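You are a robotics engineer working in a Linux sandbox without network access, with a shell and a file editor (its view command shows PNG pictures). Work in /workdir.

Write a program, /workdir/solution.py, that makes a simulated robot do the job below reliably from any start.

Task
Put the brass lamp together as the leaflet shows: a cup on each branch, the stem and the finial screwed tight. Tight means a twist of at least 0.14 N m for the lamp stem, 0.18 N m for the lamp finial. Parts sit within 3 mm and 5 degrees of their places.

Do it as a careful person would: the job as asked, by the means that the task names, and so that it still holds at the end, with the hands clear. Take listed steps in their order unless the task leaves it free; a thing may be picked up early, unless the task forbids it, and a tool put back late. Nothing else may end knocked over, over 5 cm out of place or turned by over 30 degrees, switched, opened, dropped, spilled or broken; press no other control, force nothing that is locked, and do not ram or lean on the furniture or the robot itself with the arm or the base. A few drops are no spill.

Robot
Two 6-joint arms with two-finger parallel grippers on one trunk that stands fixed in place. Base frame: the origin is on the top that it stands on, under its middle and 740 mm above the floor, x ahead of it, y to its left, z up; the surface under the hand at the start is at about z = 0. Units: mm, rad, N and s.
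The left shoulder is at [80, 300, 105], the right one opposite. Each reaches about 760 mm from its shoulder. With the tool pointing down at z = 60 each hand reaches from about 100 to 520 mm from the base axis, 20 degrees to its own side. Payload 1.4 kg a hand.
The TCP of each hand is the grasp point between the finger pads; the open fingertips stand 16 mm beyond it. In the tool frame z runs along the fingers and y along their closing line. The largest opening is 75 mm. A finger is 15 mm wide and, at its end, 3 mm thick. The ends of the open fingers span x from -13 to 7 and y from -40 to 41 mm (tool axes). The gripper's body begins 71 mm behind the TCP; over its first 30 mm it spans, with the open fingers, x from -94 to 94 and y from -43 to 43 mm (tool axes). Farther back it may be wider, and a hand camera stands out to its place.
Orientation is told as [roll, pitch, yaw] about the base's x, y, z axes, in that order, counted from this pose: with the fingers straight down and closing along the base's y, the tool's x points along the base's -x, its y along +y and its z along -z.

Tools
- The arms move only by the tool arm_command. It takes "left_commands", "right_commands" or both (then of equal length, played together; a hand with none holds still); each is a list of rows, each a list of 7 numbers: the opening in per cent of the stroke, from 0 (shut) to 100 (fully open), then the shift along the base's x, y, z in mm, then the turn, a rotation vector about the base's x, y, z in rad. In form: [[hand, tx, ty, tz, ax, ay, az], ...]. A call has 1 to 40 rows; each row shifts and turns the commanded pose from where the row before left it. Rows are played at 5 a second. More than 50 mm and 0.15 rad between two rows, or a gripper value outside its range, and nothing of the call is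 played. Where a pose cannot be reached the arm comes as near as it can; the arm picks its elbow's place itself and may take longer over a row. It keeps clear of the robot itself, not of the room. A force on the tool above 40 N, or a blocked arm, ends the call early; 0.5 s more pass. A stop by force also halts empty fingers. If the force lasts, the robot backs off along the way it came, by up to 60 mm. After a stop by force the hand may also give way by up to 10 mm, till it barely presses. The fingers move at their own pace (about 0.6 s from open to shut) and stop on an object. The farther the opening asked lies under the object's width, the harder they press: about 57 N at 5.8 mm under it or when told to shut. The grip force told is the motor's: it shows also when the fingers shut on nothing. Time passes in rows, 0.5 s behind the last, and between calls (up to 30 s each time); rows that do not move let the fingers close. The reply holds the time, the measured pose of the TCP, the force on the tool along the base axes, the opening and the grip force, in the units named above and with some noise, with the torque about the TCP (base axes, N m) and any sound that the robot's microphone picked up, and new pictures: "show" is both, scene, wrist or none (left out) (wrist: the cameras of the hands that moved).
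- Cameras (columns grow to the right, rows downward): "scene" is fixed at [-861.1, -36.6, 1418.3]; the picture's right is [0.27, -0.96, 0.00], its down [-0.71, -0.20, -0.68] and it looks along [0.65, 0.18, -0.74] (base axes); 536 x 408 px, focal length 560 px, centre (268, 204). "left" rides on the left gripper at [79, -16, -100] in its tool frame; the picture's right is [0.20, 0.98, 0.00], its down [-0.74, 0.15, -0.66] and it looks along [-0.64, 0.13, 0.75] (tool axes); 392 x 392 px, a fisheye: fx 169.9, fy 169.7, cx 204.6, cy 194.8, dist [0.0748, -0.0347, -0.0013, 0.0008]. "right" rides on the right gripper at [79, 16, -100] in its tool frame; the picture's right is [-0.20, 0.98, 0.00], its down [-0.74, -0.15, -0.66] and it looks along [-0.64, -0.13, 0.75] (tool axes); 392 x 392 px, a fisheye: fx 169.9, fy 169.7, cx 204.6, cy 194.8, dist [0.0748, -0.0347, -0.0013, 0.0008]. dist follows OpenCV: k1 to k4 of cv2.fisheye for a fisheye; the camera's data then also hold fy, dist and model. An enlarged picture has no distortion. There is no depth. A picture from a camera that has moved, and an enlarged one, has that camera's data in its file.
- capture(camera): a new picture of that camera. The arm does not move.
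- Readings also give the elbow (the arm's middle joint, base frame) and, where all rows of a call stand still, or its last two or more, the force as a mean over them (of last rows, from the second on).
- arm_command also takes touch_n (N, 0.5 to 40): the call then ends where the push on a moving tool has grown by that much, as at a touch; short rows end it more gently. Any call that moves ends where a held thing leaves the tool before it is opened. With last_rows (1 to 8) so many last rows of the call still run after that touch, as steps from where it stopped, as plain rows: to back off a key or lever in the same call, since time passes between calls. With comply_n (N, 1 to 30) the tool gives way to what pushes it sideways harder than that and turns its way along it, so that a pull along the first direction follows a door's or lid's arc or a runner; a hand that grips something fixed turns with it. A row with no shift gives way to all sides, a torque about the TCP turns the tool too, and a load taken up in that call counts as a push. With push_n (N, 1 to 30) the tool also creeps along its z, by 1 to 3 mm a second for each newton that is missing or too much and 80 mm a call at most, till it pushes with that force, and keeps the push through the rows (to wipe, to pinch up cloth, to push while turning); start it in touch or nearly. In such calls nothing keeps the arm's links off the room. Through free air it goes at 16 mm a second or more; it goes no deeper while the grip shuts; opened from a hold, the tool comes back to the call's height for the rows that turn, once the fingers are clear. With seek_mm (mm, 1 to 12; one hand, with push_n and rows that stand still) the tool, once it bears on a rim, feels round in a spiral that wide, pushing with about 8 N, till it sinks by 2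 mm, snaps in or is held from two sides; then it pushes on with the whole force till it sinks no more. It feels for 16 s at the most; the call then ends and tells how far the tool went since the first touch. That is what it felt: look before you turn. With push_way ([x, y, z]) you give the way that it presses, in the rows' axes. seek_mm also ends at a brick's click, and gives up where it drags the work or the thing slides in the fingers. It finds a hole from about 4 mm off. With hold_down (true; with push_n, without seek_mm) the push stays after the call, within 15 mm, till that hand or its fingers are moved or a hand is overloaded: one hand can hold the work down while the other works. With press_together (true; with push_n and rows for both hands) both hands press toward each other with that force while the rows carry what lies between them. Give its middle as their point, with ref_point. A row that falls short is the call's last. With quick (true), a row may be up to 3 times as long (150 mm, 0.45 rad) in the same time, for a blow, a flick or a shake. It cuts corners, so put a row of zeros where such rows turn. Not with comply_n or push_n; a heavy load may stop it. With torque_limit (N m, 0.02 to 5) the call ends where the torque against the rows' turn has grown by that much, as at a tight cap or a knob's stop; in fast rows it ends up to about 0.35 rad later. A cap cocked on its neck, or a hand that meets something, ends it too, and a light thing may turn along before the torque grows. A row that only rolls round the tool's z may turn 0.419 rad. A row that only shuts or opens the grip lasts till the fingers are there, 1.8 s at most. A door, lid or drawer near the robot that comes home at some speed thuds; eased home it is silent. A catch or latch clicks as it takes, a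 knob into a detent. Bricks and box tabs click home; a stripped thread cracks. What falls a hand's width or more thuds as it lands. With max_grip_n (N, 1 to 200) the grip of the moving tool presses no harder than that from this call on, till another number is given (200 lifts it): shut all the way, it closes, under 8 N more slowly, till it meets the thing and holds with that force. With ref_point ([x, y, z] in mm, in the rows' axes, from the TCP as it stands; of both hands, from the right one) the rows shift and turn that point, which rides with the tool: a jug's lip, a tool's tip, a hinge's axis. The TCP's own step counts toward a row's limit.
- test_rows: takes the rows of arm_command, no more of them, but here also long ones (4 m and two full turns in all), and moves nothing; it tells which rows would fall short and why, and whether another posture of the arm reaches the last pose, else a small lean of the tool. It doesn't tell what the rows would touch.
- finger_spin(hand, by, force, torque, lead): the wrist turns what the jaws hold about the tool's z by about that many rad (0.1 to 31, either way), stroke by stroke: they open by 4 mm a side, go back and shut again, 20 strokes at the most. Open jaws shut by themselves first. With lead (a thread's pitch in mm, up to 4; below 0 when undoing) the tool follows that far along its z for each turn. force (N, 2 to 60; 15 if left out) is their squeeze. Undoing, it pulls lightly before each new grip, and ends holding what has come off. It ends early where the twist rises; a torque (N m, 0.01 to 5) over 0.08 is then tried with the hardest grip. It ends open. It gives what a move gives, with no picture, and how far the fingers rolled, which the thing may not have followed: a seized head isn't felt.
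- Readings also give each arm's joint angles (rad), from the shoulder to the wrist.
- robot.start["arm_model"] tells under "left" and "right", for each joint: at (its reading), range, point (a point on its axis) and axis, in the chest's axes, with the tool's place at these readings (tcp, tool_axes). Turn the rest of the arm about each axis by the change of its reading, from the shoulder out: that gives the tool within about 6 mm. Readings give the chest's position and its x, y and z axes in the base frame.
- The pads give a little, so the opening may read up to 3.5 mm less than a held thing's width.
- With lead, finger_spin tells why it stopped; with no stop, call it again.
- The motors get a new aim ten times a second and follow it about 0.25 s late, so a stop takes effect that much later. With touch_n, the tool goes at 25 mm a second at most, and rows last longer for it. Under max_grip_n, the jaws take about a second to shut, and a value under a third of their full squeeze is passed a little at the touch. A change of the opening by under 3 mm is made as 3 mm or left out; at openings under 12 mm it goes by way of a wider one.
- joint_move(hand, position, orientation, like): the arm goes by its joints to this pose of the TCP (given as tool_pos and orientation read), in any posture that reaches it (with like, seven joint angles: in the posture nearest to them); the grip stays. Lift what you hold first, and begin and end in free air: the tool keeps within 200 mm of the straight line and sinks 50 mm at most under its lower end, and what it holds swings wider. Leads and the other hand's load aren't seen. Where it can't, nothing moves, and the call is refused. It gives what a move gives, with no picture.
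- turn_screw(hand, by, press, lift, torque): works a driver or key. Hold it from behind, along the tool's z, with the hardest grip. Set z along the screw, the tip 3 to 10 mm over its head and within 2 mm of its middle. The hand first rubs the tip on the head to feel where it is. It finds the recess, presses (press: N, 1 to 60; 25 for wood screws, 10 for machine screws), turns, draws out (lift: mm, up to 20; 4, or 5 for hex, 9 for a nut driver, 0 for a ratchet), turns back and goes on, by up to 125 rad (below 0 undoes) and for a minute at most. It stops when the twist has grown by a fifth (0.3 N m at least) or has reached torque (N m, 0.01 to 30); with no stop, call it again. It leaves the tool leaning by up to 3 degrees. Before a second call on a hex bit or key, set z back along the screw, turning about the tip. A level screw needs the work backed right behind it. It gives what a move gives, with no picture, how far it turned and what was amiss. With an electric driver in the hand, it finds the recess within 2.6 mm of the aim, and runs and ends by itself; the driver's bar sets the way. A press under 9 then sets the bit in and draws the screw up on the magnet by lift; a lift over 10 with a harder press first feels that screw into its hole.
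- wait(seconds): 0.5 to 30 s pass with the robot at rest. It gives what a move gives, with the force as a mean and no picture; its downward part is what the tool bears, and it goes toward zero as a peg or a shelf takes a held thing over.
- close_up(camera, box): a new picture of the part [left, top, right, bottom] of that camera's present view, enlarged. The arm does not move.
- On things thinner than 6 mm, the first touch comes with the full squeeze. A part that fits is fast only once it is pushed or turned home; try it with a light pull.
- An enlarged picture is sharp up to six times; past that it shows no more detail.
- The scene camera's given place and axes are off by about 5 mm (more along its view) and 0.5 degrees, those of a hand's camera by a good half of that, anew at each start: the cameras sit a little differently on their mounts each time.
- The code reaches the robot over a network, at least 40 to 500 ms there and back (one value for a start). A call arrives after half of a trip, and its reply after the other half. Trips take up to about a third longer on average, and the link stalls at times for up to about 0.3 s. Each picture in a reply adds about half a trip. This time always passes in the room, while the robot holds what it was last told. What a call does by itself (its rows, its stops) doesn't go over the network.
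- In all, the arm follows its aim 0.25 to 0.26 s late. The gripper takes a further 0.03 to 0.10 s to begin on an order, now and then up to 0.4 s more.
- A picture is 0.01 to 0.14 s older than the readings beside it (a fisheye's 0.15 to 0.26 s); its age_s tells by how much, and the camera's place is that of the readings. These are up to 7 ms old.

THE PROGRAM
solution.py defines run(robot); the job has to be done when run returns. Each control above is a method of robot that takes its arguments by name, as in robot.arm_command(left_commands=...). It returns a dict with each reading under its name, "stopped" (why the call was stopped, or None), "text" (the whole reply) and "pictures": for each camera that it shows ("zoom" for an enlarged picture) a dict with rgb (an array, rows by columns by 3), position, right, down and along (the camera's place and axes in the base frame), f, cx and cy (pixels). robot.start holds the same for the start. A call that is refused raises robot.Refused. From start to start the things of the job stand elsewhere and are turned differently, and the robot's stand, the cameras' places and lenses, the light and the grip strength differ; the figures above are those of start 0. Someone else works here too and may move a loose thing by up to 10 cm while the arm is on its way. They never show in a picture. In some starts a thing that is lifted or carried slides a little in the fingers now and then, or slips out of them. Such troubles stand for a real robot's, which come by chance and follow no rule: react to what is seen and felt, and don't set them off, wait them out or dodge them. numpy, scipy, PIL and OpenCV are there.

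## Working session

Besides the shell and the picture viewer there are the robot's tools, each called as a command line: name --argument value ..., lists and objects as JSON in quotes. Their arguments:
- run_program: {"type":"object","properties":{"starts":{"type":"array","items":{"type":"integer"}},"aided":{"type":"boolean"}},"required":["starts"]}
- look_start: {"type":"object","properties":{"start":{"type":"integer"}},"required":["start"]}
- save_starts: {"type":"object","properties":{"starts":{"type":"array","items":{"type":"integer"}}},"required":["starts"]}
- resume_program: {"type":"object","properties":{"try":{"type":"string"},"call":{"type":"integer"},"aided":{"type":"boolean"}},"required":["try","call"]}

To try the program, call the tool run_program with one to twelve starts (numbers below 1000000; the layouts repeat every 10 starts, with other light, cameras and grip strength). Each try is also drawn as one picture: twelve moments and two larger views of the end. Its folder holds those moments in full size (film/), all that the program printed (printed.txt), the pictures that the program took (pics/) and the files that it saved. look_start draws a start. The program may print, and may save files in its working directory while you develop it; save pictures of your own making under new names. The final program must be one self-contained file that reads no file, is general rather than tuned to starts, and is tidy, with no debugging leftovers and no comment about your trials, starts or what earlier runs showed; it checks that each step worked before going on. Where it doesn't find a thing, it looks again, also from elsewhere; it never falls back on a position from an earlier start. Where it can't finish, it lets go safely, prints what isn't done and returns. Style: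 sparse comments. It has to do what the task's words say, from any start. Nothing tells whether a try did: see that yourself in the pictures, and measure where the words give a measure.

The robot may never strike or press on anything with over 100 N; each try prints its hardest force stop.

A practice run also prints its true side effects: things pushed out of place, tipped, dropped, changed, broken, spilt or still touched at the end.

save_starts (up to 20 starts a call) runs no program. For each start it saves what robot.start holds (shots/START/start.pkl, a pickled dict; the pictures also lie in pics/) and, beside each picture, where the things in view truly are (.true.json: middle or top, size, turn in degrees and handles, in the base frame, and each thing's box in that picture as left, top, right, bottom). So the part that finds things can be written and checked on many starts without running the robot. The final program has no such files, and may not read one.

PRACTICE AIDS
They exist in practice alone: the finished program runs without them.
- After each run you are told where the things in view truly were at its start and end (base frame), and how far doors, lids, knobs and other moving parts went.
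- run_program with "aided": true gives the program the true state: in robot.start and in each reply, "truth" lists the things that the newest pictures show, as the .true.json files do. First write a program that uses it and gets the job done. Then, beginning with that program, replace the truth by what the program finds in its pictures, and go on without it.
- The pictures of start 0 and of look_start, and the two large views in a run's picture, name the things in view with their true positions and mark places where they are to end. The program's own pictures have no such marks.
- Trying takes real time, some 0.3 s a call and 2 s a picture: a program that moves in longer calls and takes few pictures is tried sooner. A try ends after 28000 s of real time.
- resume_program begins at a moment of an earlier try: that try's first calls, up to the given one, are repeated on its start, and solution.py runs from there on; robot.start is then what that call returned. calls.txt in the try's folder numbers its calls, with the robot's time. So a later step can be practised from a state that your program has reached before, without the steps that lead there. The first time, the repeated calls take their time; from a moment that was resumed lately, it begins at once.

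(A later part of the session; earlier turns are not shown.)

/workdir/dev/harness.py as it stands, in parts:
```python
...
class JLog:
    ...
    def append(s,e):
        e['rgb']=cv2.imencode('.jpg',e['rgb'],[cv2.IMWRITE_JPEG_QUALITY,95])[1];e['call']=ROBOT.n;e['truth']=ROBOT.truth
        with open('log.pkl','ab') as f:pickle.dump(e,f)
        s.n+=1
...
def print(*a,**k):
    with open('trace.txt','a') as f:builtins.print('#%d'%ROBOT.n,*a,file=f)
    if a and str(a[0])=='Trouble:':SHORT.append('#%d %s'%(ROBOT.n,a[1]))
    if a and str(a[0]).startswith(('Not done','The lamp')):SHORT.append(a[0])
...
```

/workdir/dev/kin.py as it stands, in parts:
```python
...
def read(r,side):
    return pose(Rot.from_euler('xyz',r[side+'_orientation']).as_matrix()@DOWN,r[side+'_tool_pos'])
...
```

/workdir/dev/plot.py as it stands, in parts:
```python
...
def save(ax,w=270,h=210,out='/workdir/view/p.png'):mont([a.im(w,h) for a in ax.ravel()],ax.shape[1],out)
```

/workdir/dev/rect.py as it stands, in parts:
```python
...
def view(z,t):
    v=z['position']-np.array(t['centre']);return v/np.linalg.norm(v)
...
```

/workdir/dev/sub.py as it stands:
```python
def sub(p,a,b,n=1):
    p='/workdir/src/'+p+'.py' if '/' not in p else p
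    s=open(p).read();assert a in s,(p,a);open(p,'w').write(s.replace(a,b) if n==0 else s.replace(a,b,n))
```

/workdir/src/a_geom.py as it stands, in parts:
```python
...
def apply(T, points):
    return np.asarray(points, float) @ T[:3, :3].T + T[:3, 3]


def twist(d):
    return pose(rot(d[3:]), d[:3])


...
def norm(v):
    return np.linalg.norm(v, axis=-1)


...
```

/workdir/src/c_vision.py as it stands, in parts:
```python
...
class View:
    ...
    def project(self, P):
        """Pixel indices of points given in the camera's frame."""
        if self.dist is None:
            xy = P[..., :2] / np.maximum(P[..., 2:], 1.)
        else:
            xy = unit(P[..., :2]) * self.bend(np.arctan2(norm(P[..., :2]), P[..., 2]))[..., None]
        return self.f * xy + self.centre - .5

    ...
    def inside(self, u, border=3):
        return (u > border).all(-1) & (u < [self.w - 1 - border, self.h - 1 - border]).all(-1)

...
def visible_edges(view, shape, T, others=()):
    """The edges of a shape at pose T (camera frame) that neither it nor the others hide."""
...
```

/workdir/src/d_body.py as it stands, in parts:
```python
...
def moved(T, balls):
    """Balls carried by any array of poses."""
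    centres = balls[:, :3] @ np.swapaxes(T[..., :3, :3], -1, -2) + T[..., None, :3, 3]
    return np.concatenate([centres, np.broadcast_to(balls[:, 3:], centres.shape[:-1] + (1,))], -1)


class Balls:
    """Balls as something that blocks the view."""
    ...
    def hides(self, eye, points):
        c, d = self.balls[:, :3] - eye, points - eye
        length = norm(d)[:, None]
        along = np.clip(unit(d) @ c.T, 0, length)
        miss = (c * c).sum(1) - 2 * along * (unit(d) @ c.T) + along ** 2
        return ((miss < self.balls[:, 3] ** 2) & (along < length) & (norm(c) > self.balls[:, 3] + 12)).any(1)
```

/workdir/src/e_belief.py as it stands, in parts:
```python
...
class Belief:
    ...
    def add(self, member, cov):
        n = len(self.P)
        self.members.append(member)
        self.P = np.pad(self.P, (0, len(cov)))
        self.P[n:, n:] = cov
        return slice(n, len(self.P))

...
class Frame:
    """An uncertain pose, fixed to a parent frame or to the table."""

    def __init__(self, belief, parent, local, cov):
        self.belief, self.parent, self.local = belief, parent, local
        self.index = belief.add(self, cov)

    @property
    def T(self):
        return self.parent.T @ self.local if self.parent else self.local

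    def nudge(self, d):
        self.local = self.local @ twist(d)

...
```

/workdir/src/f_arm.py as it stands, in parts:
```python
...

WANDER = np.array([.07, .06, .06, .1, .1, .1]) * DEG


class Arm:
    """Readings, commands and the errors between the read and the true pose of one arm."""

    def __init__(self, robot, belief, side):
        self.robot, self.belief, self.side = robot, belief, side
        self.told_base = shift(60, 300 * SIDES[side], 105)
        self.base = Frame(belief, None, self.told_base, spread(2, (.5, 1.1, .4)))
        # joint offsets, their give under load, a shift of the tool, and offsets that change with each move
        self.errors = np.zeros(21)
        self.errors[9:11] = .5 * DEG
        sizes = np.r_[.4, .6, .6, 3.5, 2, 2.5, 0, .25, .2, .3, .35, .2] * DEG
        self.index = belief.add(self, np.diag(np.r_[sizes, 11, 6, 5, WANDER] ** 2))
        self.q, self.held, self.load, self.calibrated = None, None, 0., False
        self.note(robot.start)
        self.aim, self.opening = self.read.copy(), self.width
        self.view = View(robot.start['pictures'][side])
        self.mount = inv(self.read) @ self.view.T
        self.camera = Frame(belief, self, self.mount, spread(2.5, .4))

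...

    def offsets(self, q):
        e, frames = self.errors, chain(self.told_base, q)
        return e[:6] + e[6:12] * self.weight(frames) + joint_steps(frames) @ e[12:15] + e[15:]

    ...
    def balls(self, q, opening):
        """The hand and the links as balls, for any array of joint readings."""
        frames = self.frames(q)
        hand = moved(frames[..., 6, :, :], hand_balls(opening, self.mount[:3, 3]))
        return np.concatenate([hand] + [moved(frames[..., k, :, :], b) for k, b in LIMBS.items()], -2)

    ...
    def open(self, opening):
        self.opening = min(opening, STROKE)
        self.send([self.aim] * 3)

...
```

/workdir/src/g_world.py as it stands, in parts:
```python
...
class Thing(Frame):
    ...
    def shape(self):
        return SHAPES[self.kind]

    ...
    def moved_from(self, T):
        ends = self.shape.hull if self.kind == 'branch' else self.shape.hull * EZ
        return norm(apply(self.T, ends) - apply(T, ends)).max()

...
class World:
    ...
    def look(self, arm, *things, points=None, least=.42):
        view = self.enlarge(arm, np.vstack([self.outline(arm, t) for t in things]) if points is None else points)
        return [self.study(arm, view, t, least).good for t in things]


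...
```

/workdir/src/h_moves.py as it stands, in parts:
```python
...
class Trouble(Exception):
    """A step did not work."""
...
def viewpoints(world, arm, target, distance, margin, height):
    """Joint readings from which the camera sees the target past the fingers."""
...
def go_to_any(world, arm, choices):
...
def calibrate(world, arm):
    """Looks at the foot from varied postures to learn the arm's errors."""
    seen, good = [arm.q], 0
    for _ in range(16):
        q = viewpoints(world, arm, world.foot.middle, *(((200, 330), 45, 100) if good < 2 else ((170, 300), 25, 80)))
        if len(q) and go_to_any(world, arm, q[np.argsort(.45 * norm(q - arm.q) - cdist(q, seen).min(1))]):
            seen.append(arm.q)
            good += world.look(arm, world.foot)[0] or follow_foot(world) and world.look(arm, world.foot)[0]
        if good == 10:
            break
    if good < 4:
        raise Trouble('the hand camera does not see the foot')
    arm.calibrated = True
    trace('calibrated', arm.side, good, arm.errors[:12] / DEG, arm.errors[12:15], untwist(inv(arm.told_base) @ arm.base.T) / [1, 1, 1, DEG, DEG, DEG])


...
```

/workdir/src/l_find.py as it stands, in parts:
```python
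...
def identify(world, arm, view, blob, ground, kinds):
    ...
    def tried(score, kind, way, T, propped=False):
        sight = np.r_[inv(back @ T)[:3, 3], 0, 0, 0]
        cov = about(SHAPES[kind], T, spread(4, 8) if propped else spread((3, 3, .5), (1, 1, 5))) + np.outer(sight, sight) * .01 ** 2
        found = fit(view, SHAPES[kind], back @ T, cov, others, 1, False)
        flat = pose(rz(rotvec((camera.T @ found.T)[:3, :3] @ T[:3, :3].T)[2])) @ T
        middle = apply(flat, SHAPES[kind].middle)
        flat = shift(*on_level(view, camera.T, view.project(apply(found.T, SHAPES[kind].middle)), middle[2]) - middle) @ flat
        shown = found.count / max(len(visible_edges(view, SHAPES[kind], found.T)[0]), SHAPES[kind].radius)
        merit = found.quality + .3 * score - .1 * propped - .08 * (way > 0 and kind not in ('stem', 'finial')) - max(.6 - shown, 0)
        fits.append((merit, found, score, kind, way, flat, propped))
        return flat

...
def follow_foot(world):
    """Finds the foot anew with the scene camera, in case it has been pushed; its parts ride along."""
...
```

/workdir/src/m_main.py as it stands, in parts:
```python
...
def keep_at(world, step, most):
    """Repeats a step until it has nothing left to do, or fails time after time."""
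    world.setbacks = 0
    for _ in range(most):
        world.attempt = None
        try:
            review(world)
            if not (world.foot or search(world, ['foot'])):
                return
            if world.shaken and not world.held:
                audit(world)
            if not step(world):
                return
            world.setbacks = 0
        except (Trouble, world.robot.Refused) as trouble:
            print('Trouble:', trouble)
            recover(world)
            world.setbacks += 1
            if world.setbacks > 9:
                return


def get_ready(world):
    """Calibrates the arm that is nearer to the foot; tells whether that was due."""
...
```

```bash
cd /workdir/dev; cat tr.sh; cat harness.py | head -150; cat sol_full.py; ./tr.sh 038_start112 1 80 all | cut -c1-220
```

```text
#!/bin/bash
# tr.sh run from to [all]
awk -v a=$2 -v b=$3 '{n=substr($1,2)+0; if(substr($1,1,1)=="#"){k=(n>=a&&n<=b)} if(k)print}' /workdir/runs/$1/trace.txt | grep -v truth: | if [ -z "$4" ]; then grep -v " sees .*[^D] \["; else cat; fi | cut -c1-200
import os
os.environ['OMP_NUM_THREADS']='1';os.environ['OPENBLAS_NUM_THREADS']='1'
exec(open('/workdir/dev/lib.py').read())
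import traceback,builtins,sys
cv2.setNumThreads(1)
NAMES.update(rack='branch holder',can='furniture polish can');KINDS={v:k for k,v in NAMES.items()}
class JLog:
    n=0
    def __len__(s):return s.n
    def append(s,e):
        e['rgb']=cv2.imencode('.jpg',e['rgb'],[cv2.IMWRITE_JPEG_QUALITY,95])[1];e['call']=ROBOT.n;e['truth']=ROBOT.truth
        with open('log.pkl','ab') as f:pickle.dump(e,f)
        s.n+=1
LOG=JLog();VERB[0]=1
def print(*a,**k):
    with open('trace.txt','a') as f:builtins.print('#%d'%ROBOT.n,*a,file=f)
    if a and str(a[0])=='Trouble:':SHORT.append('#%d %s'%(ROBOT.n,a[1]))
    if a and str(a[0]).startswith(('Not done','The lamp')):SHORT.append(a[0])
SHORT=[]
class Proxy:
    def __init__(s):s.r=None;s.n=0;s.truth=None;s.t=0
    def __reduce__(s):return 'ROBOT'
    def __getattr__(s,k):
        v=getattr(s.r,k)
        if k in('start','Refused'):return v
        def f(**kw):
            r=v(**kw);s.n+=1;s.t=r.get('time',s.t)
            if r.get('truth') is not None:s.truth=r['truth']
            if r.get('stopped'):print('   stopped:',r['stopped'])
            t=r.get('text','')
            for l in t.split('\n'):
                if 'sound' in l or 'hear' in l:print('   ',l)
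            return r
        return f
ROBOT=Proxy()
def compare(w,truth,big=0):
    out=[];left=list(w.things)
    for t in truth:
        if t['name'] not in KINDS:continue
        k=KINDS[t['name']];c=np.array(t['centre'])
        near=sorted((x for x in left if x.kind==k),key=lambda x:norm(x.middle-c))
        if not near or norm(near[0].middle-c)>45:out.append('MISS %s%s'%(k,c.round()));continue
        left.remove(near[0]);d=near[0].middle-c
        if norm(d)>=big:out.append('%s %s t%.2f%s'%(k,d.round(),near[0].trust,'p'*near[0].propped))
    return out+['EXTRA %s%s t%.2f'%(x.kind,x.middle.round(),x.trust) for x in left]
def guarded(body):
    def run(robot):
        r=wrap_robot(robot);t0=time.time()
        try:body(r)
        except Exception:
            print(traceback.format_exc());SHORT.append(traceback.format_exc()[-500:])
        builtins.print('calls %d time %.0f real %.0f cpu %.0f'%(ROBOT.n,ROBOT.t,time.time()-t0,time.process_time()),*SHORT[-12:],sep='; ')
    return run
_next,_clear,_run=next_step,clear_round_foot,run
WORLD=[None]
def snap(w):
    WORLD[0]=w
    pickle.dump(w,open('ck%d.pkl'%ROBOT.n,'wb'));print('--- checkpoint',ROBOT.n,'t=%.0f'%ROBOT.t,'cpu=%.0f'%time.process_time())
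    if ROBOT.truth:
        first=not getattr(w,'shown',0);w.shown=1
        out=[x for x in compare(w,ROBOT.truth,0 if first else 5) if first or not x.startswith(('EXTRA','MISS can'))]
        if out:print('truth:',*out,sep='; ')
def next_step(w):snap(w);return _next(w)
def clear_round_foot(w):snap(w);return _clear(w)
def full(robot):_run(robot)
def resumed(folder,n,clear=False):
    def body(robot):
        ROBOT.n=n;w=pickle.load(open('/workdir/runs/%s/ck%d.pkl'%(folder,n),'rb'))
        if clear:keep_at(w,clear_round_foot,20)
        assemble(w)
        SHORT.append(str(lacking(w)))
    return guarded(body)
_trace=trace
PROBE=[0,27,.42]
def trace(what,*a):
    if what=='twist' and ROBOT.truth:
        r=ROBOT.r.capture(camera='scene');ROBOT.n+=1
        return _trace(what,*a,*['%s %s'%(t['name'][-4:],t.get('yaw')) for t in r.get('truth',[]) if KINDS.get(t['name']) in('foot','stem','finial')])
    if what!='tight':return _trace(what,*a)
    if not PROBE[0]:return
    v=a[0];w,arm,thing,turned,seat,start=[v[k] for k in('world','arm','thing','turned','seat','start')]
    def turns():
        r=ROBOT.capture(camera='scene');return ' '.join('%s %s'%(t['name'][-4:],t.get('yaw')) for t in r.get('truth',[]) if KINDS.get(t['name']) in('foot','stem','finial','bowl','spacer','dish'))
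    for rep in range(PROBE[0]):
        settle(arm,turned(0),.6,2);arm.shut(v['width']);print('probe',thing.kind,turns())
        for k in range(0,PROBE[1],4):
            st=arm.glide(turned(k*DEG),trust=0,rest=4)
            print('probe',k,round(-heading((inv(seat.T)@arm.T@inv(start))[:3,0])/DEG,1),arm.torque,arm.force,st,turns())
            if abs(arm.torque[2])>PROBE[2]:break
        arm.glide(arm.T,trust=0,rest=2);arm.open(v['opening']);print('probe open',turns())
        arm.glide(*[turned(a) for a in np.linspace(k*DEG,0,8)],mm=12,rad=.14,rest=1)
import sys;sys.path.insert(0,'/workdir/dev')
import harness as H
from harness import *
run=guarded(H.full)
#2 can left [359. 169.] 0.17
#2 can right [ 276. -468.] 1.28
#4 can right [ 267. -469.] 1.26
#5 leaflet [585.5   9.5 -50. ] 0.47937150554997576
#8  [0] identify 692.0 350.0 26.0 stem1 0.90(q0.64 s0.89) finial1 0.30(q0.22 s0.62) finial1 0.29(q0.22 s0.62)
#8  [1] scene sees stem q0.64 n250 s0.8  [-6.4 -1.4 -1.8] [ 0.1 -0.3  0.1]
#9  [2] identify 797.0 358.0 23.0 branch0 1.03(q0.76 s0.91) branch2 0.20(q0.21 s0.61) branch2 0.17(q0.19 s0.61)
#9  [3] scene sees branch q0.76 n343 s1.7  [-0.1  0.4  1.8] [-0.4  0.5  0. ]
#10  [4] identify 806.0 277.0 18.0 finial1 0.99(q0.70 s0.99) finial1 0.93(q0.70 s0.77) finial1 0.32(q0.21 s0.75)
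#10  [5] scene sees finial q0.70 n200 s1.4  [-4.8 -0.6 -0.9] [-0.  -0.4  0. ]
#11  [6] identify 577.0 165.0 20.0 branch0 1.02(q0.74 s0.94)
#11  [7] scene sees branch q0.74 n347 s0.9  [ 0.2 -0.  -1.1] [0.1 0.3 0. ]
#13  [8] identify 559.0 396.0 10.0 rack0 0.90(q0.57 s1.09) rack0 0.46(q0.24 s1.06)
#13  [9] scene sees rack q0.57 n573 s1.6  [-0.1 -0.2 -2. ] [-0.1 -0.5  0.1]
#14  [10] identify 665.0 515.0 18.0 branch0 0.89(q0.64 s0.84)
#14  [11] scene sees branch q0.64 n324 s0.9  [ 0.9 -0.  -3. ] [-0.   0.2  0. ]
#16  [12] identify 266.0 -225.0 12.0 bowl0 1.02(q0.68 s1.14) bowl1 0.59(q0.44 s1.10) bowl1 0.59(q0.44 s1.10)
#16  [13] scene sees bowl q0.68 n510 s0.4  [0.  0.2 0.9] [0.1 0.  0. ]
#17  [14] identify 294.0 -27.0 -1.0 dish0 1.03(q0.70 s1.10) dish1 0.91(q0.74 s1.10)
#17  [15] scene sees dish q0.70 n360 s1.3  [-0.2 -1.2 -6. ] [ 0.1 -0.  -0. ]
#18  [16] identify 432.0 31.0 22.0 cup0 0.95(q0.71 s0.79) bowl1 0.45(q0.45 s0.63) cup2p 0.44(q0.47 s0.80)
#18  [17] scene sees cup q0.71 n260 s1.2  [0.1 1.1 5.4] [-0.1 -0.   0. ]
#19  [18] identify
#21  [19] identify 390.0 168.0 62.0 foot0 1.01(q0.69 s1.08) foot0 1.01(q0.69 s1.06) foot0 0.75(q0.49 s1.01)
#21  [20] scene sees foot q0.69 n1051 s0.6  [0.1 0.4 2.2] [ 0.1 -0.1 -0. ]
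#22  [21] identify 333.0 370.0 21.0 branch0 1.04(q0.76 s0.93)
#22  [22] scene sees branch q0.76 n340 s0.9  [0.1 0.2 0.2] [-0.1  0.3  0. ]
#23  [23] identify 287.0 273.0 22.0 cup0 1.08(q0.75 s1.09) cup2 0.45(q0.32 s1.02) cup2 0.45(q0.32 s1.01)
#23  [24] scene sees cup q0.75 n255 s1.2  [0.2 0.7 5.6] [-0.1  0.   0. ]
#24  [25] identify 232.0 115.0 21.0 cup0 1.09(q0.76 s1.09) cup2p 0.54(q0.48 s1.09) cup2 0.52(q0.37 s1.09)
#24  [26] scene sees cup q0.76 n258 s1.1  [0.2 0.8 4.4] [-0.1 -0.   0. ]
#25  [27] identify 447.0 294.0 18.0 branch0 1.01(q0.72 s0.97)
#25  [28] scene sees branch q0.72 n323 s0.9  [ 0.5 -0.1 -1.9] [-0.1  0.2 -0. ]
#27  [29] identify 406.0 499.0 11.0 spacer0 1.10(q0.79 s1.04) spacer1 0.66(q0.48 s1.06) spacer1 0.66(q0.48 s1.06)
#27  [30] scene sees spacer q0.79 n86 s0.2  [-0.  -0.1  0.2] [ 0. -0. -0.]
#29  [31] identify
#31  [32] identify 181.0 243.0 21.0 cup0 1.09(q0.76 s1.11) cup2 0.41(q0.31 s0.93) cup2 0.39(q0.28 s0.94)
#31  [33] scene sees cup q0.76 n253 s1.1  [0.2 0.6 4.9] [-0.  0.  0.]
#36  [34] left sees foot q0.67 n933 s3.5  [-40.8  29.3 -10.1] [-0.7  2.1  3.1]
#36  [35] left sees foot q0.67 n933 s3.5  [-40.8  29.3 -10.1] [-0.7  2.1  3.1]
#39  [36] left sees foot q0.27 n933 s4.6 BAD [22.6 24.9 28.6] [ 3.2 -5.3 -1.6]
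#40  [37] scene sees foot q0.06 n1050 s2.0 BAD [-0.8  1.4  1.9] [ 0.  -0.   1.7]
#41  [38] scene sees foot q0.26 n1044 s6.6 BAD [-20.2  43.4  -4.4] [-0.1  0.  -5.2]
#42  [39] scene sees foot q0.65 n1044 s1.3  [-21.4  54.7   1. ] [ 0.1 -0.1  3.4]
#43  [40] scene sees foot q0.69 n1028 s0.8  [0.2 1.3 1.1] [ 0.  0. -0.]
#44  [41] left sees foot q0.11 n949 s2.5 BAD [ -4.8 -21.5  -3.1] [-2.1  1.2 -1.1]
#47  [42] left sees foot q0.20 n892 s4.2 BAD [ 10.9 -12.7  16.3] [-1.8 -1.7 -2.2]
#48  [43] scene sees foot q0.69 n1027 s0.5  [0.2 0.6 0.8] [-0.1  0.   0.1]
#49  [44] scene sees foot q0.69 n1028 s0.3  [0.2 0.7 0.6] [-0.  0. -0.]
#50  [45] left sees foot q0.19 n890 s4.0 BAD [ 11.9 -11.8  15.1] [-1.4 -2.5 -3. ]
#53  [46] left sees foot q0.14 n954 s3.8 BAD [ 18.8 -11.5  18.1] [-0.8 -2.5 -2.3]
#54  [47] scene sees foot q0.69 n1029 s0.3  [0.2 0.9 0.8] [-0.  0. -0.]
#55  [48] scene sees foot q0.69 n1026 s0.4  [0.3 0.8 0.8] [-0.  0. -0.]
#56  [49] left sees foot q0.15 n955 s4.0 BAD [ 19.4 -11.   18.4] [-0.5 -2.9 -2.1]
#59  [50] left sees foot q0.17 n924 s3.1 BAD [ 27.2 -11.2  15.9] [-2.4 -5.7 -2.2]
#60  [51] scene sees foot q0.69 n816 s0.6  [0.2 0.7 0.5] [ 0.1 -0.  -0.1]
#61  [52] scene sees foot q0.68 n816 s0.3  [0.2 0.7 0.7] [ 0.  0. -0.]
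#62  [53] left sees foot q0.17 n930 s3.2 BAD [ 26.9 -14.6  16. ] [-2.1 -5.6 -1.8]
#65  [54] left sees foot q0.22 n966 s5.3 BAD [ 35.8 -31.3  19. ] [-3.7 -6.4 -3.5]
#66  [55] scene sees foot q0.70 n1027 s0.3  [0.2 0.4 0.5] [-0.  -0.   0.1]
#67  [56] scene sees foot q0.69 n1028 s0.4  [0.3 0.7 0.7] [-0.  -0.  -0.1]
#68  [57] left sees foot q0.20 n964 s5.0 BAD [ 35.5 -32.2  14.8] [-3.1 -5.9 -3. ]
#71  [58] left sees foot q0.14 n899 s4.4 BAD [22.2 25.3  2.6] [ 3.6 -3.3  0. ]
#72  [59] scene sees foot q0.69 n1029 s0.2  [0.1 0.5 0.5] [-0.  0.  0.]
#73  [60] scene sees foot q0.69 n1029 s0.2  [0.2 0.6 0.6] [ 0.  0. -0.]
#74  [61] left sees foot q0.13 n901 s4.1 BAD [23.1 24.2  3.6] [ 3.  -3.7 -0.3]
#77  [62] left sees foot q0.24 n924 s3.2 BAD [  7.4 -11.2  20.7] [-2.2 -2.8 -1.1]
#78  [63] scene sees foot q0.69 n1018 s0.2  [0.2 0.3 0.3] [ 0. -0.  0.]
#79  [64] scene sees foot q0.69 n1018 s0.2  [0.1 0.4 0.4] [ 0. -0.  0.]
#80  [65] left sees foot q0.23 n904 s2.4 BAD [ 9.5  3.6 12.9] [-0.7 -2.5 -1.1]
```

```bash
cd /workdir/dev; cp -r ../src src_bak7; PYTHONPATH=. python - <<'EOF'
from sub import sub
sub('e_belief', '''    def relative(self, a, b):
        """The pose of b''', '''    def save(self):
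        return self.P.copy(), [member.state.copy() for member in self.members]

    def restore(self, saved):
        self.P = saved[0].copy()
        for member, state in zip(self.members, saved[1]):
            member.state[:] = state

    def relative(self, a, b):
        """The pose of b''')
sub('e_belief', '''    def nudge(self, d):
        self.local = self.local @ twist(d)
''', '''    @property
    def state(self):
        self.local = self.local.copy()
        return self.local

    def nudge(self, d):
        self.local = self.local @ twist(d)
''')
EOF
grep -n "\.errors\|\.local = " ../src/*.py | cut -c1-160
```

```text
../src/e_belief.py:59:        self.belief, self.parent, self.local = belief, parent, local
../src/e_belief.py:68:        self.local = self.local.copy()
../src/e_belief.py:72:        self.local = self.local @ twist(d)
../src/e_belief.py:83:        self.parent, self.local = parent, local
../src/f_arm.py:14:        self.errors = np.zeros(21)
../src/f_arm.py:15:        self.errors[9:11] = .5 * DEG
../src/f_arm.py:26:        self.errors += d
../src/f_arm.py:39:        e, frames = self.errors, chain(self.told_base, q)
../src/f_arm.py:44:        steps = joint_steps(chain(self.told_base, q)) @ self.errors[12:15]
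../src/f_arm.py:53:        aim = shift(*-self.errors[12:15]) @ T
../src/f_arm.py:55:            q = solve(self.base.T, aim) - self.errors[:6]
../src/f_arm.py:58:        return np.where(bent, solve(self.base.T, aim) - self.errors[:6], np.nan)
../src/f_arm.py:85:            self.errors[15:] *= keep
../src/h_moves.py:73:    trace('calibrated', arm.side, good, arm.errors[:12] / DEG, arm.errors[12:15], untwist(inv(arm.told_base) @ arm.base.T) / [1, 1, 1, DEG,
```

```bash
cd /workdir/dev; cp src_bak7/e_belief.py ../src/; PYTHONPATH=. python - <<'EOF'
from sub import sub
sub('e_belief', '''    def relative(self, a, b):
        """The pose of b''', '''    def save(self):
        return self.P.copy(), [getattr(member, member.ESTIMATE).copy() for member in self.members]

    def restore(self, saved):
        self.P = saved[0].copy()
        for member, value in zip(self.members, saved[1]):
            setattr(member, member.ESTIMATE, value.copy())

    def relative(self, a, b):
        """The pose of b''')
sub('e_belief', '''fixed to a parent frame or to the table."""

''', '''fixed to a parent frame or to the table."""

    ESTIMATE = 'local'

''')
sub('f_arm', '''true pose of one arm."""

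''', '''true pose of one arm."""

    ESTIMATE = 'errors'

''')
sub('f_arm', '''        sizes = np.r_[.4, .6, .6, 3.5, 2, 2.5, 0, .25, .2, .3, .35, .2] * DEG
        self.index = belief.add(self, np.diag(np.r_[sizes, 11, 6, 5, WANDER] ** 2))
''', '''        self.index = belief.add(self, UNKNOWN)
''')
sub('f_arm', '''WANDER = np.array([.07, .06, .06, .1, .1, .1]) * DEG
''', '''WANDER = np.array([.07, .06, .06, .1, .1, .1]) * DEG
UNKNOWN = np.diag(np.r_[np.array([.4, .6, .6, 3.5, 2, 2.5, 0, .25, .2, .3, .35, .2]) * DEG, 11, 6, 5, WANDER] ** 2)
''')
sub('f_arm', '''    def offsets(self, q):''', '''    def distrust(self):
        """Has the arm calibrated anew before its next work."""
        self.belief.P[self.index, self.index] += UNKNOWN / 2
        self.calibrated = False

    def offsets(self, q):''')
sub('h_moves', '''    """Looks at the foot from varied postures to learn the arm's errors."""
    seen, good = [arm.q], 0
    for _ in range(16):
        q = viewpoints(world, arm, world.foot.middle, *(((200, 330), 45, 100) if good < 2 else ((170, 300), 25, 80)))
        if len(q) and go_to_any(world, arm, q[np.argsort(.45 * norm(q - arm.q) - cdist(q, seen).min(1))]):
            seen.append(arm.q)
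            good += world.look(arm, world.foot)[0] or follow_foot(world) and world.look(arm, world.foot)[0]
        if good == 10:
            break
    if good < 4:
        raise Trouble('the hand camera does not see the foot')
    arm.calibrated = True
''', '''    """Looks at the foot from varied postures to learn the arm's errors; begins anew if the foot has been moved."""
    foot, saved, seen, good = world.foot, world.belief.save(), [arm.q], 0
    for _ in range(20):
        q = viewpoints(world, arm, foot.middle, *(((200, 330), 45, 100) if good < 2 else ((170, 300), 25, 80)))
        if not len(q):
            continue
        sights = apply(foot.T, SURFACE['foot'][::40])
        hidden = np.array([Balls(b).hides(world.camera.T[:3, 3], sights).mean() for b in arm.balls(q, arm.opening)])
        if go_to_any(world, arm, q[np.argsort(.45 * norm(q - arm.q) - cdist(q, seen).min(1) + 3 * hidden * (good % 4 == 0))]):
            seen.append(arm.q)
            before = foot.T
            if not world.look(None, foot, least=.5)[0] and follow_foot(world) and foot.moved_from(before) > 3:
                world.belief.restore(saved)
                follow_foot(world)
                saved, good = world.belief.save(), 0
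            good += world.look(arm, foot)[0]
        if good == 10:
            break
    if good < 7:
        world.belief.restore(saved)
        raise Trouble('the hand camera does not see the foot')
    arm.calibrated = True
''')
sub('g_world', '''ends = self.shape.hull if self.kind == 'branch' else self.shape.hull * EZ''', '''ends = self.shape.hull if self.kind in ('foot', 'branch') else self.shape.hull * EZ''')
sub('l_find', '''        shown = found.count / max(len(visible_edges(view, SHAPES[kind], found.T)[0]), SHAPES[kind].radius)
''', '''        shown = found.count / max(len(visible_edges(view, SHAPES[kind], found.T)[0]), SHAPES[kind].radius)
        shown *= view.inside(view.project(apply(found.T, SHAPES[kind].hull))).mean()
''')
sub('m_main', '''            world.setbacks += 1
            if world.setbacks > 9:
''', '''            world.setbacks += 1
            if world.setbacks == 6 and not world.held:
                for arm in world.arms.values():
                    arm.distrust()
            if world.setbacks > 9:
''')
EOF
cat dry.py | head -60; cat lib.py | head -80
```

```text
exec(open("lib.py").read());exec(open("sim.py").read().split("if __name__")[0].replace("from lib import *",""))
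import sys
def search(w,k):pass
def review(w):pass
def prepare(w,a):a.calibrated=True
def carry(w,t,leg,seat=None):
    T=leg.second.tools[leg.g,leg.j]@inv(leg.first.grasps.G[leg.g]);leg.arm.calibrated=True
    out.append('%s%s%s%s:%.0f'%('' if leg.arm.side=='left' else 'R',t.kind[:3],'' if seat else '(%d,%d>%d,%d,%d,z%d)'%(*t.middle[:2],*T[:2,3],angle(T[:3,2],EZ)/DEG,apply(T,t.shape.hull)[:,2].min()),'' if abs(leg.first.grasps.width[leg.g]-PINCHES[t.kind][0][2])<.1 else '[%d]'%leg.first.grasps.width[leg.g],leg.score))
    t.moves+=1
    if seat:t.reset(seat.host,seat.local,spread(1,1));t.seat=seat;seat.part=t
    else:
        if all(abs(T[2,2]-r[2,2])>.02 for r in RESTS[t.kind]):T=pose(rz(heading(T[:3,2])),T[:3,3]*[1,1,0])@RESTS[t.kind][2 if t.kind=='cup' else 0]
        t.reset(None,T,spread(1,1))
class Raked(Trouble):pass
def travel(w,a,q):
    t=w.rk;out.append('RAKE');t.reset(None,shift(*(-25*unit((t.middle-a.base.T[:3,3])*[1,1,0])))@t.T,spread(1,1));raise Raked('')
_rake=rake
def rake(w,t):w.rk=t;_rake(w,t)
def make_room(*a):pass
def screw(w,a,t,tool,width,arc):out.append('%s arc%d w%d'%(a.side[0],arc/DEG,width))
def trace(*a):
    if a[0]=='rake':out.append('catch%.0f tilt%.0f %s %d'%(a[2],angle(a[1][:3,2],-EZ)/DEG,a[3][0],a[4]))
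def recover(w):pass
Fake.Refused=KeyError
def dry_world(n):
    w=fake_world(n);w.edges=np.array([[1,0,-900],[-1,0,-100],[0,1,-750],[0,-1,-500.]]);w.edges=np.vstack([w.edges,np.r_[-w.planes[0][:2],-w.planes[0][3]+200]])
    w.arms['left'].calibrated=True
    for a in w.arms.values():a.errors[12:15]=[BX,0,0];a.errors[3]=BX/240
    return w
BX=0
if __name__=='__main__':
  for n in sys.argv[1:]:
    if n[0]=='b':BX=float(n[1:]);continue
    w=dry_world(int(n[0]));out=[];t0=time.time()
    if 'u' in n:
        for k in('cup','dish'):
            t=loose(w,k)[0];t.reset(None,shift(*t.middle*[1,1,0])@RESTS[k][1],spread(1,1))
    keep_at(w,clear_round_foot,20);out.append('|%.0fs'%(time.time()-t0));keep_at(w,next_step,50)
    print(n,lacking(w),'%.0fs'%(time.time()-t0),*out,flush=True)
import glob as _g
for _f in sorted(_g.glob('/workdir/src/[a-z]_*.py')):
    exec(compile(open(_f).read(),_f,'exec'))
np.set_printoptions(precision=2,suppress=True,linewidth=200)
def draw(view,items,s=2,others=(),crop=False):
    im=cv2.resize(view.rgb,None,fx=s,fy=s,interpolation=cv2.INTER_CUBIC);U=[]
    for shape,T,*col in items:
        p,m,c,_=visible_edges(view,shape,T,others)
        if not len(p):continue
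        u=(view.project(apply(T,p))+.5)*s-.5;U.append(u)
        for (x,y),k in zip(u,c): cv2.circle(im,(int(x*16),int(y*16)),14,col[0] if col else (0,255,255) if k else (0,90,255),-1,cv2.LINE_AA,4)
    if crop and U:
        U=np.vstack(U);a=np.maximum(U.min(0).astype(int)-15,0);b=U.max(0).astype(int)+15;im=im[a[1]:b[1],a[0]:b[0]].copy()
    return im
NAMES={'foot':'lamp foot','branch':'lamp branch','cup':'oil cup','dish':'drip dish','spacer':'ball spacer','bowl':'oil bowl','stem':'lamp stem','finial':'lamp finial'}
def true_poses(n,t):
    y=t['yaw']*DEG;tl=t['tilt']*DEG;c=np.array(t['centre']);sh=SHAPES[n]
    if n in('stem','finial'): Rs=[rz(y+k*np.pi/2)@ry(tl) for k in range(4)]
    elif n=='branch' and t['tilt']>60: Rs=[rz(y+a)@rx(s*np.pi/2) for s in(1,-1) for a in (0,np.pi)]
    elif n=='branch': Rs=[rz(y)@ry(tl)]
    elif n=='foot': Rs=[rz(y+k*12*DEG) for k in range(6)]
    else: Rs=[rz(y)]
    return [pose(R,c-R@sh.middle) for R in Rs]
import time,pickle
LOG=[];VERB=[1]
def trace(what,*a):
    if what=='study':
        w,arm,view,thing,prior,f=a
        d=untwist(inv(prior)@f.T)
        if VERB[0] or not f.good or f.surprise>4:print(' [%d] %s sees %s q%.2f n%d s%.1f'%(len(LOG),arm.side if arm else 'scene',thing.kind,f.quality,f.count,f.surprise),'' if f.good else 'BAD',d[:3].round(1),(d[3:]/DEG).round(1))
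        cam=(arm or w).camera
        LOG.append(dict(rgb=view.rgb,f=view.f,centre=view.centre,dist=view.dist,kind=thing.kind,prior=prior,T=f.T,q=f.quality,cam=cam.T,told=view.T,info=f.info,side=arm.side if arm else 'scene',
            others=[(next(k for k,s in SHAPES.items() if s is o) if isinstance(o,Shape) else o.balls,S) for o,S in w.blockers(cam,thing)]))
    elif what=='identify':
        w,arm,view,fits=a
        if VERB[0] or not fits or fits[0][0]<.75:print(' [%d] identify'%len(LOG),*(apply((arm or w).camera.T@fits[0][1].T,SHAPES[fits[0][3]].middle).round() if fits else []),*['%s%d%s %.2f(q%.2f s%.2f)'%(f[3],f[4],'p'*f[6],f[0],f[1].quality,f[2]) for f in fits[:3]])
        f=fits[0] if fits else None
        LOG.append(dict(rgb=view.rgb,f=view.f,centre=view.centre,dist=view.dist,kind=f and f[3],T=f and f[1].T,q=f[0] if f else 0,cam=(arm or w).camera.T,told=view.T,side=arm.side if arm else 'scene',others=[]))
    else: print(what,*a)
def logview(e):
    v=View.__new__(View);v.rgb=e['rgb'] if e['rgb'].ndim==3 else cv2.imdecode(e['rgb'],1);v.h,v.w=v.rgb.shape[:2];v.f,v.centre,v.dist,v.T=e['f'],e['centre'],e['dist'],e['told'];v._tensor=None;v._maps={}
    return v,[(SHAPES[o] if isinstance(o,str) else Balls(o),S) for o,S in e['others']]
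def savelog():pickle.dump(LOG,open('log.pkl','wb'))
def truth_pose(kind,t):
    T=true_poses(kind,t)
    if kind=='finial':return T[3]
    return T[0]
def aided_world(robot,truth=None):
    w=World(robot);K={v:k for k,v in NAMES.items()}
    for t in truth or robot.start['truth']:
        if t['name'] in K:
            k=K[t['name']];w.things.append(Thing(w.belief,k,truth_pose(k,t),spread((3,3,.3),(.3,.3,3 if k in('foot','branch') else .1)) if k not in('stem','finial') else spread(2,2)))
    find_leaflet(w);find_table(w)
    return w

class Proxy:
    def __init__(s):s.r=None;s.n=0
    def __reduce__(s):return 'ROBOT'
    def __getattr__(s,k):
        v=getattr(s.r,k)
        if k in('start','Refused'):return v
        def f(**kw):
            r=v(**kw);s.n+=1;return r
        return f
ROBOT=Proxy()
def wrap_robot(r,n=0):ROBOT.r=r;ROBOT.n=n;return ROBOT
def checkpoint(o):
    pickle.dump(o,open('ck%d.pkl'%ROBOT.n,'wb'));print('checkpoint',ROBOT.n)
def restore(r,run,n):
    wrap_robot(r,n);return pickle.load(open('/workdir/runs/%s/ck%d.pkl'%(run,n),'rb'))
VERB[0]=0
def loadlog(d):
    L=[]
    with open(d+'/log.pkl','rb') as f:
        while 1:
            try:e=pickle.load(f)
            except EOFError:break
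            if isinstance(e,list):return e
            L.append(e)
    return L
```

```bash
cd /workdir/dev; export OMP_NUM_THREADS=1; python -c "
exec(open('lib.py').read())
print('ok')"; cp sol_full.py ../solution.py
```

```text
ok
```

run_program --starts '[112,103,106,110,111,118]' --aided true

```text
start 112: the program ran to its end; ended at 1884 s after 1315 calls; force stops 0; side effects: none; picture: runs/039_start112/film.png
truly, at the start (base frame, mm): lamp foot middle [389.0, 156.0, 60.0], turned -137.0 degrees; lamp branch middle [796.0, 356.0, 21.0], turned 41.0 degrees; oil cup middle [230.0, 98.0, 16.0], turned 23.0 degrees; lamp branch middle [333.0, 360.0, 21.0], turned 20.0 degrees; oil cup middle [179.0, 227.0, 16.0], turned -7.0 degrees; lamp branch middle [576.0, 158.0, 21.0], turned 150.0 degrees; oil cup middle [181.0, -152.0, 16.0], turned -161.0 degrees; lamp branch middle [663.0, 507.0, 21.0], turned -67.0 degrees; oil cup middle [432.0, 15.0, 16.0], turned 38.0 degrees; lamp branch middle [446.0, 287.0, 21.0], turned 113.0 degrees; oil cup middle [286.0, 257.0, 16.0], turned 97.0 degrees; drip dish middle [295.0, -29.0, 5.0], turned 180.0 degrees; ball spacer middle [406.0, 488.0, 11.0], turned -175.0 degrees; oil bowl middle [266.0, -239.0, 11.0], turned 81.0 degrees; lamp stem middle [690.0, 349.0, 14.0], turned -113.0 degrees; lamp finial middle [806.0, 266.0, 13.0], turned -18.0 degrees
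truly, at the end (base frame, mm): lamp foot middle [385.0, 156.0, 60.0], turned -142.0 degrees; lamp branch middle [455.0, 158.0, 112.0], turned 2.0 degrees; oil cup middle [422.0, 55.0, 138.0], turned 40.0 degrees; lamp branch middle [404.0, 223.0, 112.0], turned 74.0 degrees; oil cup middle [296.0, 216.0, 138.0], turned -38.0 degrees; lamp branch middle [329.0, 112.0, 112.0], turned -142.0 degrees; oil cup middle [415.0, 259.0, 138.0], turned -93.0 degrees; lamp branch middle [409.0, 90.0, 112.0], turned -70.0 degrees; oil cup middle [300.0, 90.0, 138.0], turned 27.0 degrees; lamp branch middle [326.0, 195.0, 112.0], turned 146.0 degrees; oil cup middle [492.0, 159.0, 138.0], turned 132.0 degrees; drip dish middle [385.0, 156.0, 189.0], turned -153.0 degrees; ball spacer middle [385.0, 156.0, 205.0], turned 114.0 degrees; oil bowl middle [385.0, 156.0, 227.0], turned 113.0 degrees; lamp stem middle [385.0, 156.0, 179.0], turned 48.0 degrees; lamp finial middle [385.0, 156.0, 267.0], turned -38.0 degrees
calls 1315 time 1880 real 1719 cpu 148; #270 the branch has moved; #276 the branch has moved; #366 the branch has moved; #415 the branch has moved; #487 the cup has moved; #539 the cup has moved; #627 the cup has moved; #673 the cup has moved; #717 the cup does not sit right; #762 the stem has moved; #1089 stopped in row 7 (left hand): the held thing left the tool; the commanded pose is now the measured one; The lamp is assembled.

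start 103: the program ran to its end; ended at 1339 s after 1102 calls; force stops 0; side effects: none; picture: runs/039_start103/film.png
truly, at the start (base frame, mm): lamp foot middle [437.0, 208.0, 60.0], turned 131.0 degrees; lamp branch middle [435.0, 518.0, 21.0], turned -107.0 degrees; oil cup middle [127.0, 80.0, 16.0], turned -47.0 degrees; lamp branch middle [772.0, 394.0, 21.0], turned 146.0 degrees; oil cup middle [429.0, 6.0, 16.0], turned 128.0 degrees; lamp branch middle [740.0, 250.0, 21.0], turned 91.0 degrees; oil cup middle [30.0, 126.0, 16.0], turned 13.0 degrees; lamp branch middle [332.0, 267.0, 21.0], turned -144.0 degrees; oil cup middle [183.0, 136.0, 16.0], turned 63.0 degrees; lamp branch middle [595.0, 280.0, 9.0], turned -167.0 degrees; oil cup middle [239.0, 94.0, 16.0], turned -44.0 degrees; drip dish middle [127.0, -117.0, 5.0], turned -103.0 degrees; ball spacer middle [386.0, 370.0, 11.0], turned -149.0 degrees; oil bowl middle [258.0, -171.0, 11.0], turned 148.0 degrees; lamp stem middle [337.0, 135.0, 14.0], turned -45.0 degrees; lamp finial middle [586.0, 121.0, 13.0], turned -58.0 degrees
truly, at the end (base frame, mm): lamp foot middle [437.0, 208.0, 60.0], turned 131.0 degrees; lamp branch middle [391.0, 261.0, 112.0], turned 131.0 degrees; oil cup middle [339.0, 166.0, 138.0], turned -7.0 degrees; lamp branch middle [506.0, 192.0, 112.0], turned -13.0 degrees; oil cup middle [493.0, 300.0, 138.0], turned 169.0 degrees; lamp branch middle [474.0, 268.0, 112.0], turned 59.0 degrees; oil cup middle [448.0, 101.0, 138.0], turned 58.0 degrees; lamp branch middle [372.0, 181.0, 112.0], turned -157.0 degrees; oil cup middle [367.0, 289.0, 138.0], turned -69.0 degrees; lamp branch middle [444.0, 138.0, 112.0], turned -85.0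 degrees; oil cup middle [542.0, 184.0, 138.0], turned -4.0 degrees; drip dish middle [437.0, 208.0, 189.0], turned -34.0 degrees; ball spacer middle [437.0, 207.0, 205.0], turned -178.0 degrees; oil bowl middle [437.0, 209.0, 227.0], turned -160.0 degrees; lamp stem middle [437.0, 208.0, 179.0], turned 157.0 degrees; lamp finial middle [437.0, 208.0, 267.0], turned -35.0 degrees
calls 1102 time 1339 real 1403 cpu 105; #502 stopped in row 5 (left hand): the held thing left the tool; the commanded pose is now the measured one; The lamp is assembled.

start 106: the program ran to its end; ended at 1392 s after 1164 calls; force stops 0; side effects: none; picture: runs/039_start106/film.png
truly, at the start (base frame, mm): lamp foot middle [330.0, 50.0, 60.0], turned -90.0 degrees; lamp branch middle [240.0, 342.0, 29.0], turned 172.0 degrees; oil cup middle [144.0, -121.0, 16.0], turned -124.0 degrees; lamp branch middle [137.0, 202.0, 21.0], turned -143.0 degrees; oil cup middle [169.0, 40.0, 16.0], turned 6.0 degrees; lamp branch middle [447.0, 286.0, 21.0], turned 63.0 degrees; oil cup middle [428.0, -344.0, 16.0], turned 90.0 degrees; lamp branch middle [231.0, 150.0, 21.0], turned 90.0 degrees; oil cup middle [369.0, -140.0, 16.0], turned -160.0 degrees; lamp branch middle [484.0, 5.0, 21.0], turned 133.0 degrees; oil cup middle [306.0, -223.0, 16.0], turned -156.0 degrees; drip dish middle [463.0, 93.0, 5.0], turned -134.0 degrees; ball spacer middle [473.0, 411.0, 11.0], turned 76.0 degrees; oil bowl middle [537.0, -231.0, 11.0], turned -99.0 degrees; lamp stem middle [304.0, 486.0, 14.0], turned 135.0 degrees; lamp finial middle [455.0, 179.0, 13.0], turned 93.0 degrees
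truly, at the end (base frame, mm): lamp foot middle [330.0, 50.0, 60.0], turned -90.0 degrees; lamp branch middle [288.0, 108.0, 112.0], turned 126.0 degrees; oil cup middle [393.0, 137.0, 138.0], turned -64.0 degrees; lamp branch middle [396.0, 29.0, 112.0], turned -18.0 degrees; lamp branch middle [329.0, -20.0, 112.0], turned -90.0 degrees; oil cup middle [329.0, -57.0, 138.0], turned 132.0 degrees; lamp branch middle [262.0, 29.0, 112.0], turned -162.0 degrees; oil cup middle [432.0, 17.0, 138.0], turned -157.0 degrees; lamp branch middle [371.0, 107.0, 112.0], turned 54.0 degrees; oil cup middle [268.0, 138.0, 138.0], turned -124.0 degrees; drip dish middle [330.0, 50.0, 189.0], turned -101.0 degrees; ball spacer middle [330.0, 50.0, 205.0], turned 21.0 degrees; oil bowl middle [330.0, 51.0, 227.0], turned -63.0 degrees; lamp stem middle [330.0, 50.0, 179.0], turned 139.0 degrees; lamp finial middle [330.0, 50.0, 267.0], turned 19.0 degrees; branch holder middle [270.0, 320.0, 13.0], turned -90.0 degrees
calls 1164 time 1392 real 1448 cpu 118; #110 the hand camera does not see the foot; #226 the branch has moved; The lamp is assembled.

start 110: the program ran to its end; ended at 1406 s after 1052 calls; force stops 0; side effects: none; picture: runs/039_start110/film.png
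truly, at the start (base frame, mm): lamp foot middle [308.0, 136.0, 60.0], turned -49.0 degrees; lamp branch middle [548.0, 587.0, 21.0], turned 178.0 degrees; oil cup middle [133.0, 213.0, 16.0], turned 168.0 degrees; lamp branch middle [466.0, 520.0, 21.0], turned 7.0 degrees; oil cup middle [82.0, 129.0, 16.0], turned 149.0 degrees; lamp branch middle [743.0, 301.0, 21.0], turned -32.0 degrees; oil cup middle [1.0, 158.0, 16.0], turned 125.0 degrees; lamp branch middle [493.0, 162.0, 21.0], turned 145.0 degrees; oil cup middle [268.0, 323.0, 16.0], turned 103.0 degrees; lamp branch middle [406.0, 261.0, 21.0], turned -14.0 degrees; oil cup middle [216.0, 4.0, 16.0], turned 156.0 degrees; drip dish middle [253.0, -74.0, 5.0], turned -59.0 degrees; ball spacer middle [619.0, 288.0, 11.0], turned -93.0 degrees; oil bowl middle [100.0, -123.0, 11.0], turned 107.0 degrees; lamp stem middle [326.0, -46.0, 15.0], turned -147.0 degrees; lamp finial middle [668.0, 524.0, 13.0], turned -32.0 degrees
truly, at the end (base frame, mm): lamp foot middle [307.0, 136.0, 60.0], turned -50.0 degrees; lamp branch middle [302.0, 207.0, 112.0], turned 94.0 degrees; oil cup middle [406.0, 177.0, 138.0], turned -133.0 degrees; lamp branch middle [270.0, 77.0, 112.0], turned -122.0 degrees; oil cup middle [376.0, 54.0, 138.0], turned 162.0 degrees; lamp branch middle [352.0, 83.0, 112.0], turned -50.0 degrees; oil cup middle [250.0, 45.0, 138.0], turned -5.0 degrees; lamp branch middle [239.0, 153.0, 112.0], turned 166.0 degrees; oil cup middle [203.0, 162.0, 138.0], turned 30.0 degrees; lamp branch middle [372.0, 163.0, 112.0], turned 22.0 degrees; oil cup middle [300.0, 243.0, 138.0], turned 114.0 degrees; drip dish middle [307.0, 137.0, 189.0], turned -32.0 degrees; ball spacer middle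 [308.0, 136.0, 205.0], turned -133.0 degrees; oil bowl middle [307.0, 136.0, 227.0], turned 158.0 degrees; lamp stem middle [307.0, 136.0, 179.0], turned 133.0 degrees; lamp finial middle [307.0, 136.0, 267.0], turned -77.0 degrees
calls 1052 time 1406 real 1393 cpu 108; #668 the spacer is not where it was; The lamp is assembled.

start 111: the program ran to its end; ended at 1780 s after 1191 calls; force stops 0; side effects: none; picture: runs/039_start111/film.png
truly, at the start (base frame, mm): lamp foot middle [394.0, 198.0, 60.0], turned 35.0 degrees; lamp branch middle [422.0, 603.0, 21.0], turned 58.0 degrees; oil cup middle [-80.0, 120.0, 16.0], turned -152.0 degrees; lamp branch middle [532.0, 228.0, 21.0], turned 132.0 degrees; oil cup middle [207.0, 312.0, 16.0], turned 102.0 degrees; lamp branch middle [293.0, 430.0, 21.0], turned -180.0 degrees; oil cup middle [84.0, -128.0, 16.0], turned 40.0 degrees; lamp branch middle [497.0, 686.0, 21.0], turned -22.0 degrees; oil cup middle [223.0, 172.0, 16.0], turned 141.0 degrees; lamp branch middle [690.0, 283.0, 21.0], turned -50.0 degrees; oil cup middle [76.0, 159.0, 16.0], turned 65.0 degrees; drip dish middle [146.0, 224.0, 5.0], turned -121.0 degrees; ball spacer middle [351.0, 328.0, 11.0], turned -4.0 degrees; oil bowl middle [255.0, -11.0, 11.0], turned -112.0 degrees; lamp stem middle [431.0, 76.0, 14.0], turned 42.0 degrees; lamp finial middle [674.0, 535.0, 13.0], turned -148.0 degrees
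truly, at the end (base frame, mm): lamp foot middle [394.0, 198.0, 60.0], turned 35.0 degrees; lamp branch middle [452.0, 238.0, 112.0], turned 35.0 degrees; oil cup middle [287.0, 200.0, 138.0], turned -46.0 degrees; lamp branch middle [324.0, 199.0, 112.0], turned 179.0 degrees; oil cup middle [482.0, 259.0, 138.0], turned 137.0 degrees; lamp branch middle [374.0, 265.0, 112.0], turned 107.0 degrees; lamp branch middle [372.0, 131.0, 112.0], turned -109.0 degrees; oil cup middle [480.0, 133.0, 138.0], turned -135.0 degrees; lamp branch middle [451.0, 155.0, 112.0], turned -37.0 degrees; oil cup middle [359.0, 96.0, 138.0], turned -135.0 degrees; drip dish middle [394.0, 197.0, 189.0], turned -4.0 degrees; ball spacer middle [395.0, 198.0, 205.0], turned 32.0 degrees; oil bowl middle [394.0, 198.0, 227.0], turned -72.0 degrees; lamp stem middle [394.0, 198.0, 179.0], turned -167.0 degrees; lamp finial middle [394.0, 198.0, 267.0], turned 50.0 degrees; lid middle [205.0, -403.0, 190.0], turned -135.0 degrees
calls 1191 time 1780 real 1681 cpu 140; #434 stopped in row 6 (left hand): the held thing left the tool; the commanded pose is now the measured one; #465 stopped in row 7 (left hand): the held thing left the tool; the commanded pose is now the measured one; The lamp is assembled.

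start 118: the program ran to its end; ended at 1773 s after 1027 calls; force stops 0; side effects: none; picture: runs/039_start118/film.png
truly, at the start (base frame, mm): lamp foot middle [344.0, 216.0, 60.0], turned 137.0 degrees; lamp branch middle [652.0, 345.0, 21.0], turned 66.0 degrees; oil cup middle [192.0, 261.0, 16.0], turned -113.0 degrees; lamp branch middle [373.0, 353.0, 21.0], turned 132.0 degrees; oil cup middle [-34.0, 148.0, 16.0], turned -26.0 degrees; lamp branch middle [449.0, 302.0, 21.0], turned 39.0 degrees; oil cup middle [140.0, -12.0, 16.0], turned 55.0 degrees; lamp branch middle [615.0, 607.0, 21.0], turned -64.0 degrees; oil cup middle [162.0, 131.0, 16.0], turned 170.0 degrees; lamp branch middle [180.0, 377.0, 21.0], turned 114.0 degrees; oil cup middle [197.0, -104.0, 16.0], turned -78.0 degrees; drip dish middle [518.0, 270.0, 5.0], turned 71.0 degrees; ball spacer middle [281.0, 307.0, 11.0], turned -102.0 degrees; oil bowl middle [276.0, 57.0, 11.0], turned 51.0 degrees; lamp stem middle [386.0, 38.0, 14.0], turned -122.0 degrees; lamp finial middle [274.0, 435.0, 13.0], turned -2.0 degrees
truly, at the end (base frame, mm): lamp foot middle [344.0, 217.0, 60.0], turned 137.0 degrees; lamp branch middle [375.0, 280.0, 112.0], turned 65.0 degrees; oil cup middle [451.0, 204.0, 138.0], turned -55.0 degrees; lamp branch middle [293.0, 265.0, 112.0], turned 137.0 degrees; oil cup middle [390.0, 313.0, 138.0], turned 68.0 degrees; lamp branch middle [414.0, 208.0, 112.0], turned -7.0 degrees; oil cup middle [365.0, 111.0, 138.0], turned 97.0 degrees; lamp branch middle [358.0, 147.0, 112.0], turned -79.0 degrees; oil cup middle [250.0, 165.0, 138.0], turned 167.0 degrees; lamp branch middle [283.0, 183.0, 112.0], turned -151.0 degrees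; oil cup middle [266.0, 291.0, 138.0], turned -11.0 degrees; drip dish middle [345.0, 216.0, 189.0], turned 91.0 degrees; ball spacer middle [345.0, 217.0, 205.0], turned -168.0 degrees; oil bowl middle [345.0, 216.0, 227.0], turned 69.0 degrees; lamp stem middle [344.0, 217.0, 179.0], turned 163.0 degrees; lamp finial middle [344.0, 217.0, 267.0], turned 28.0 degrees
calls 1027 time 1766 real 1629 cpu 99; The lamp is assembled.
```

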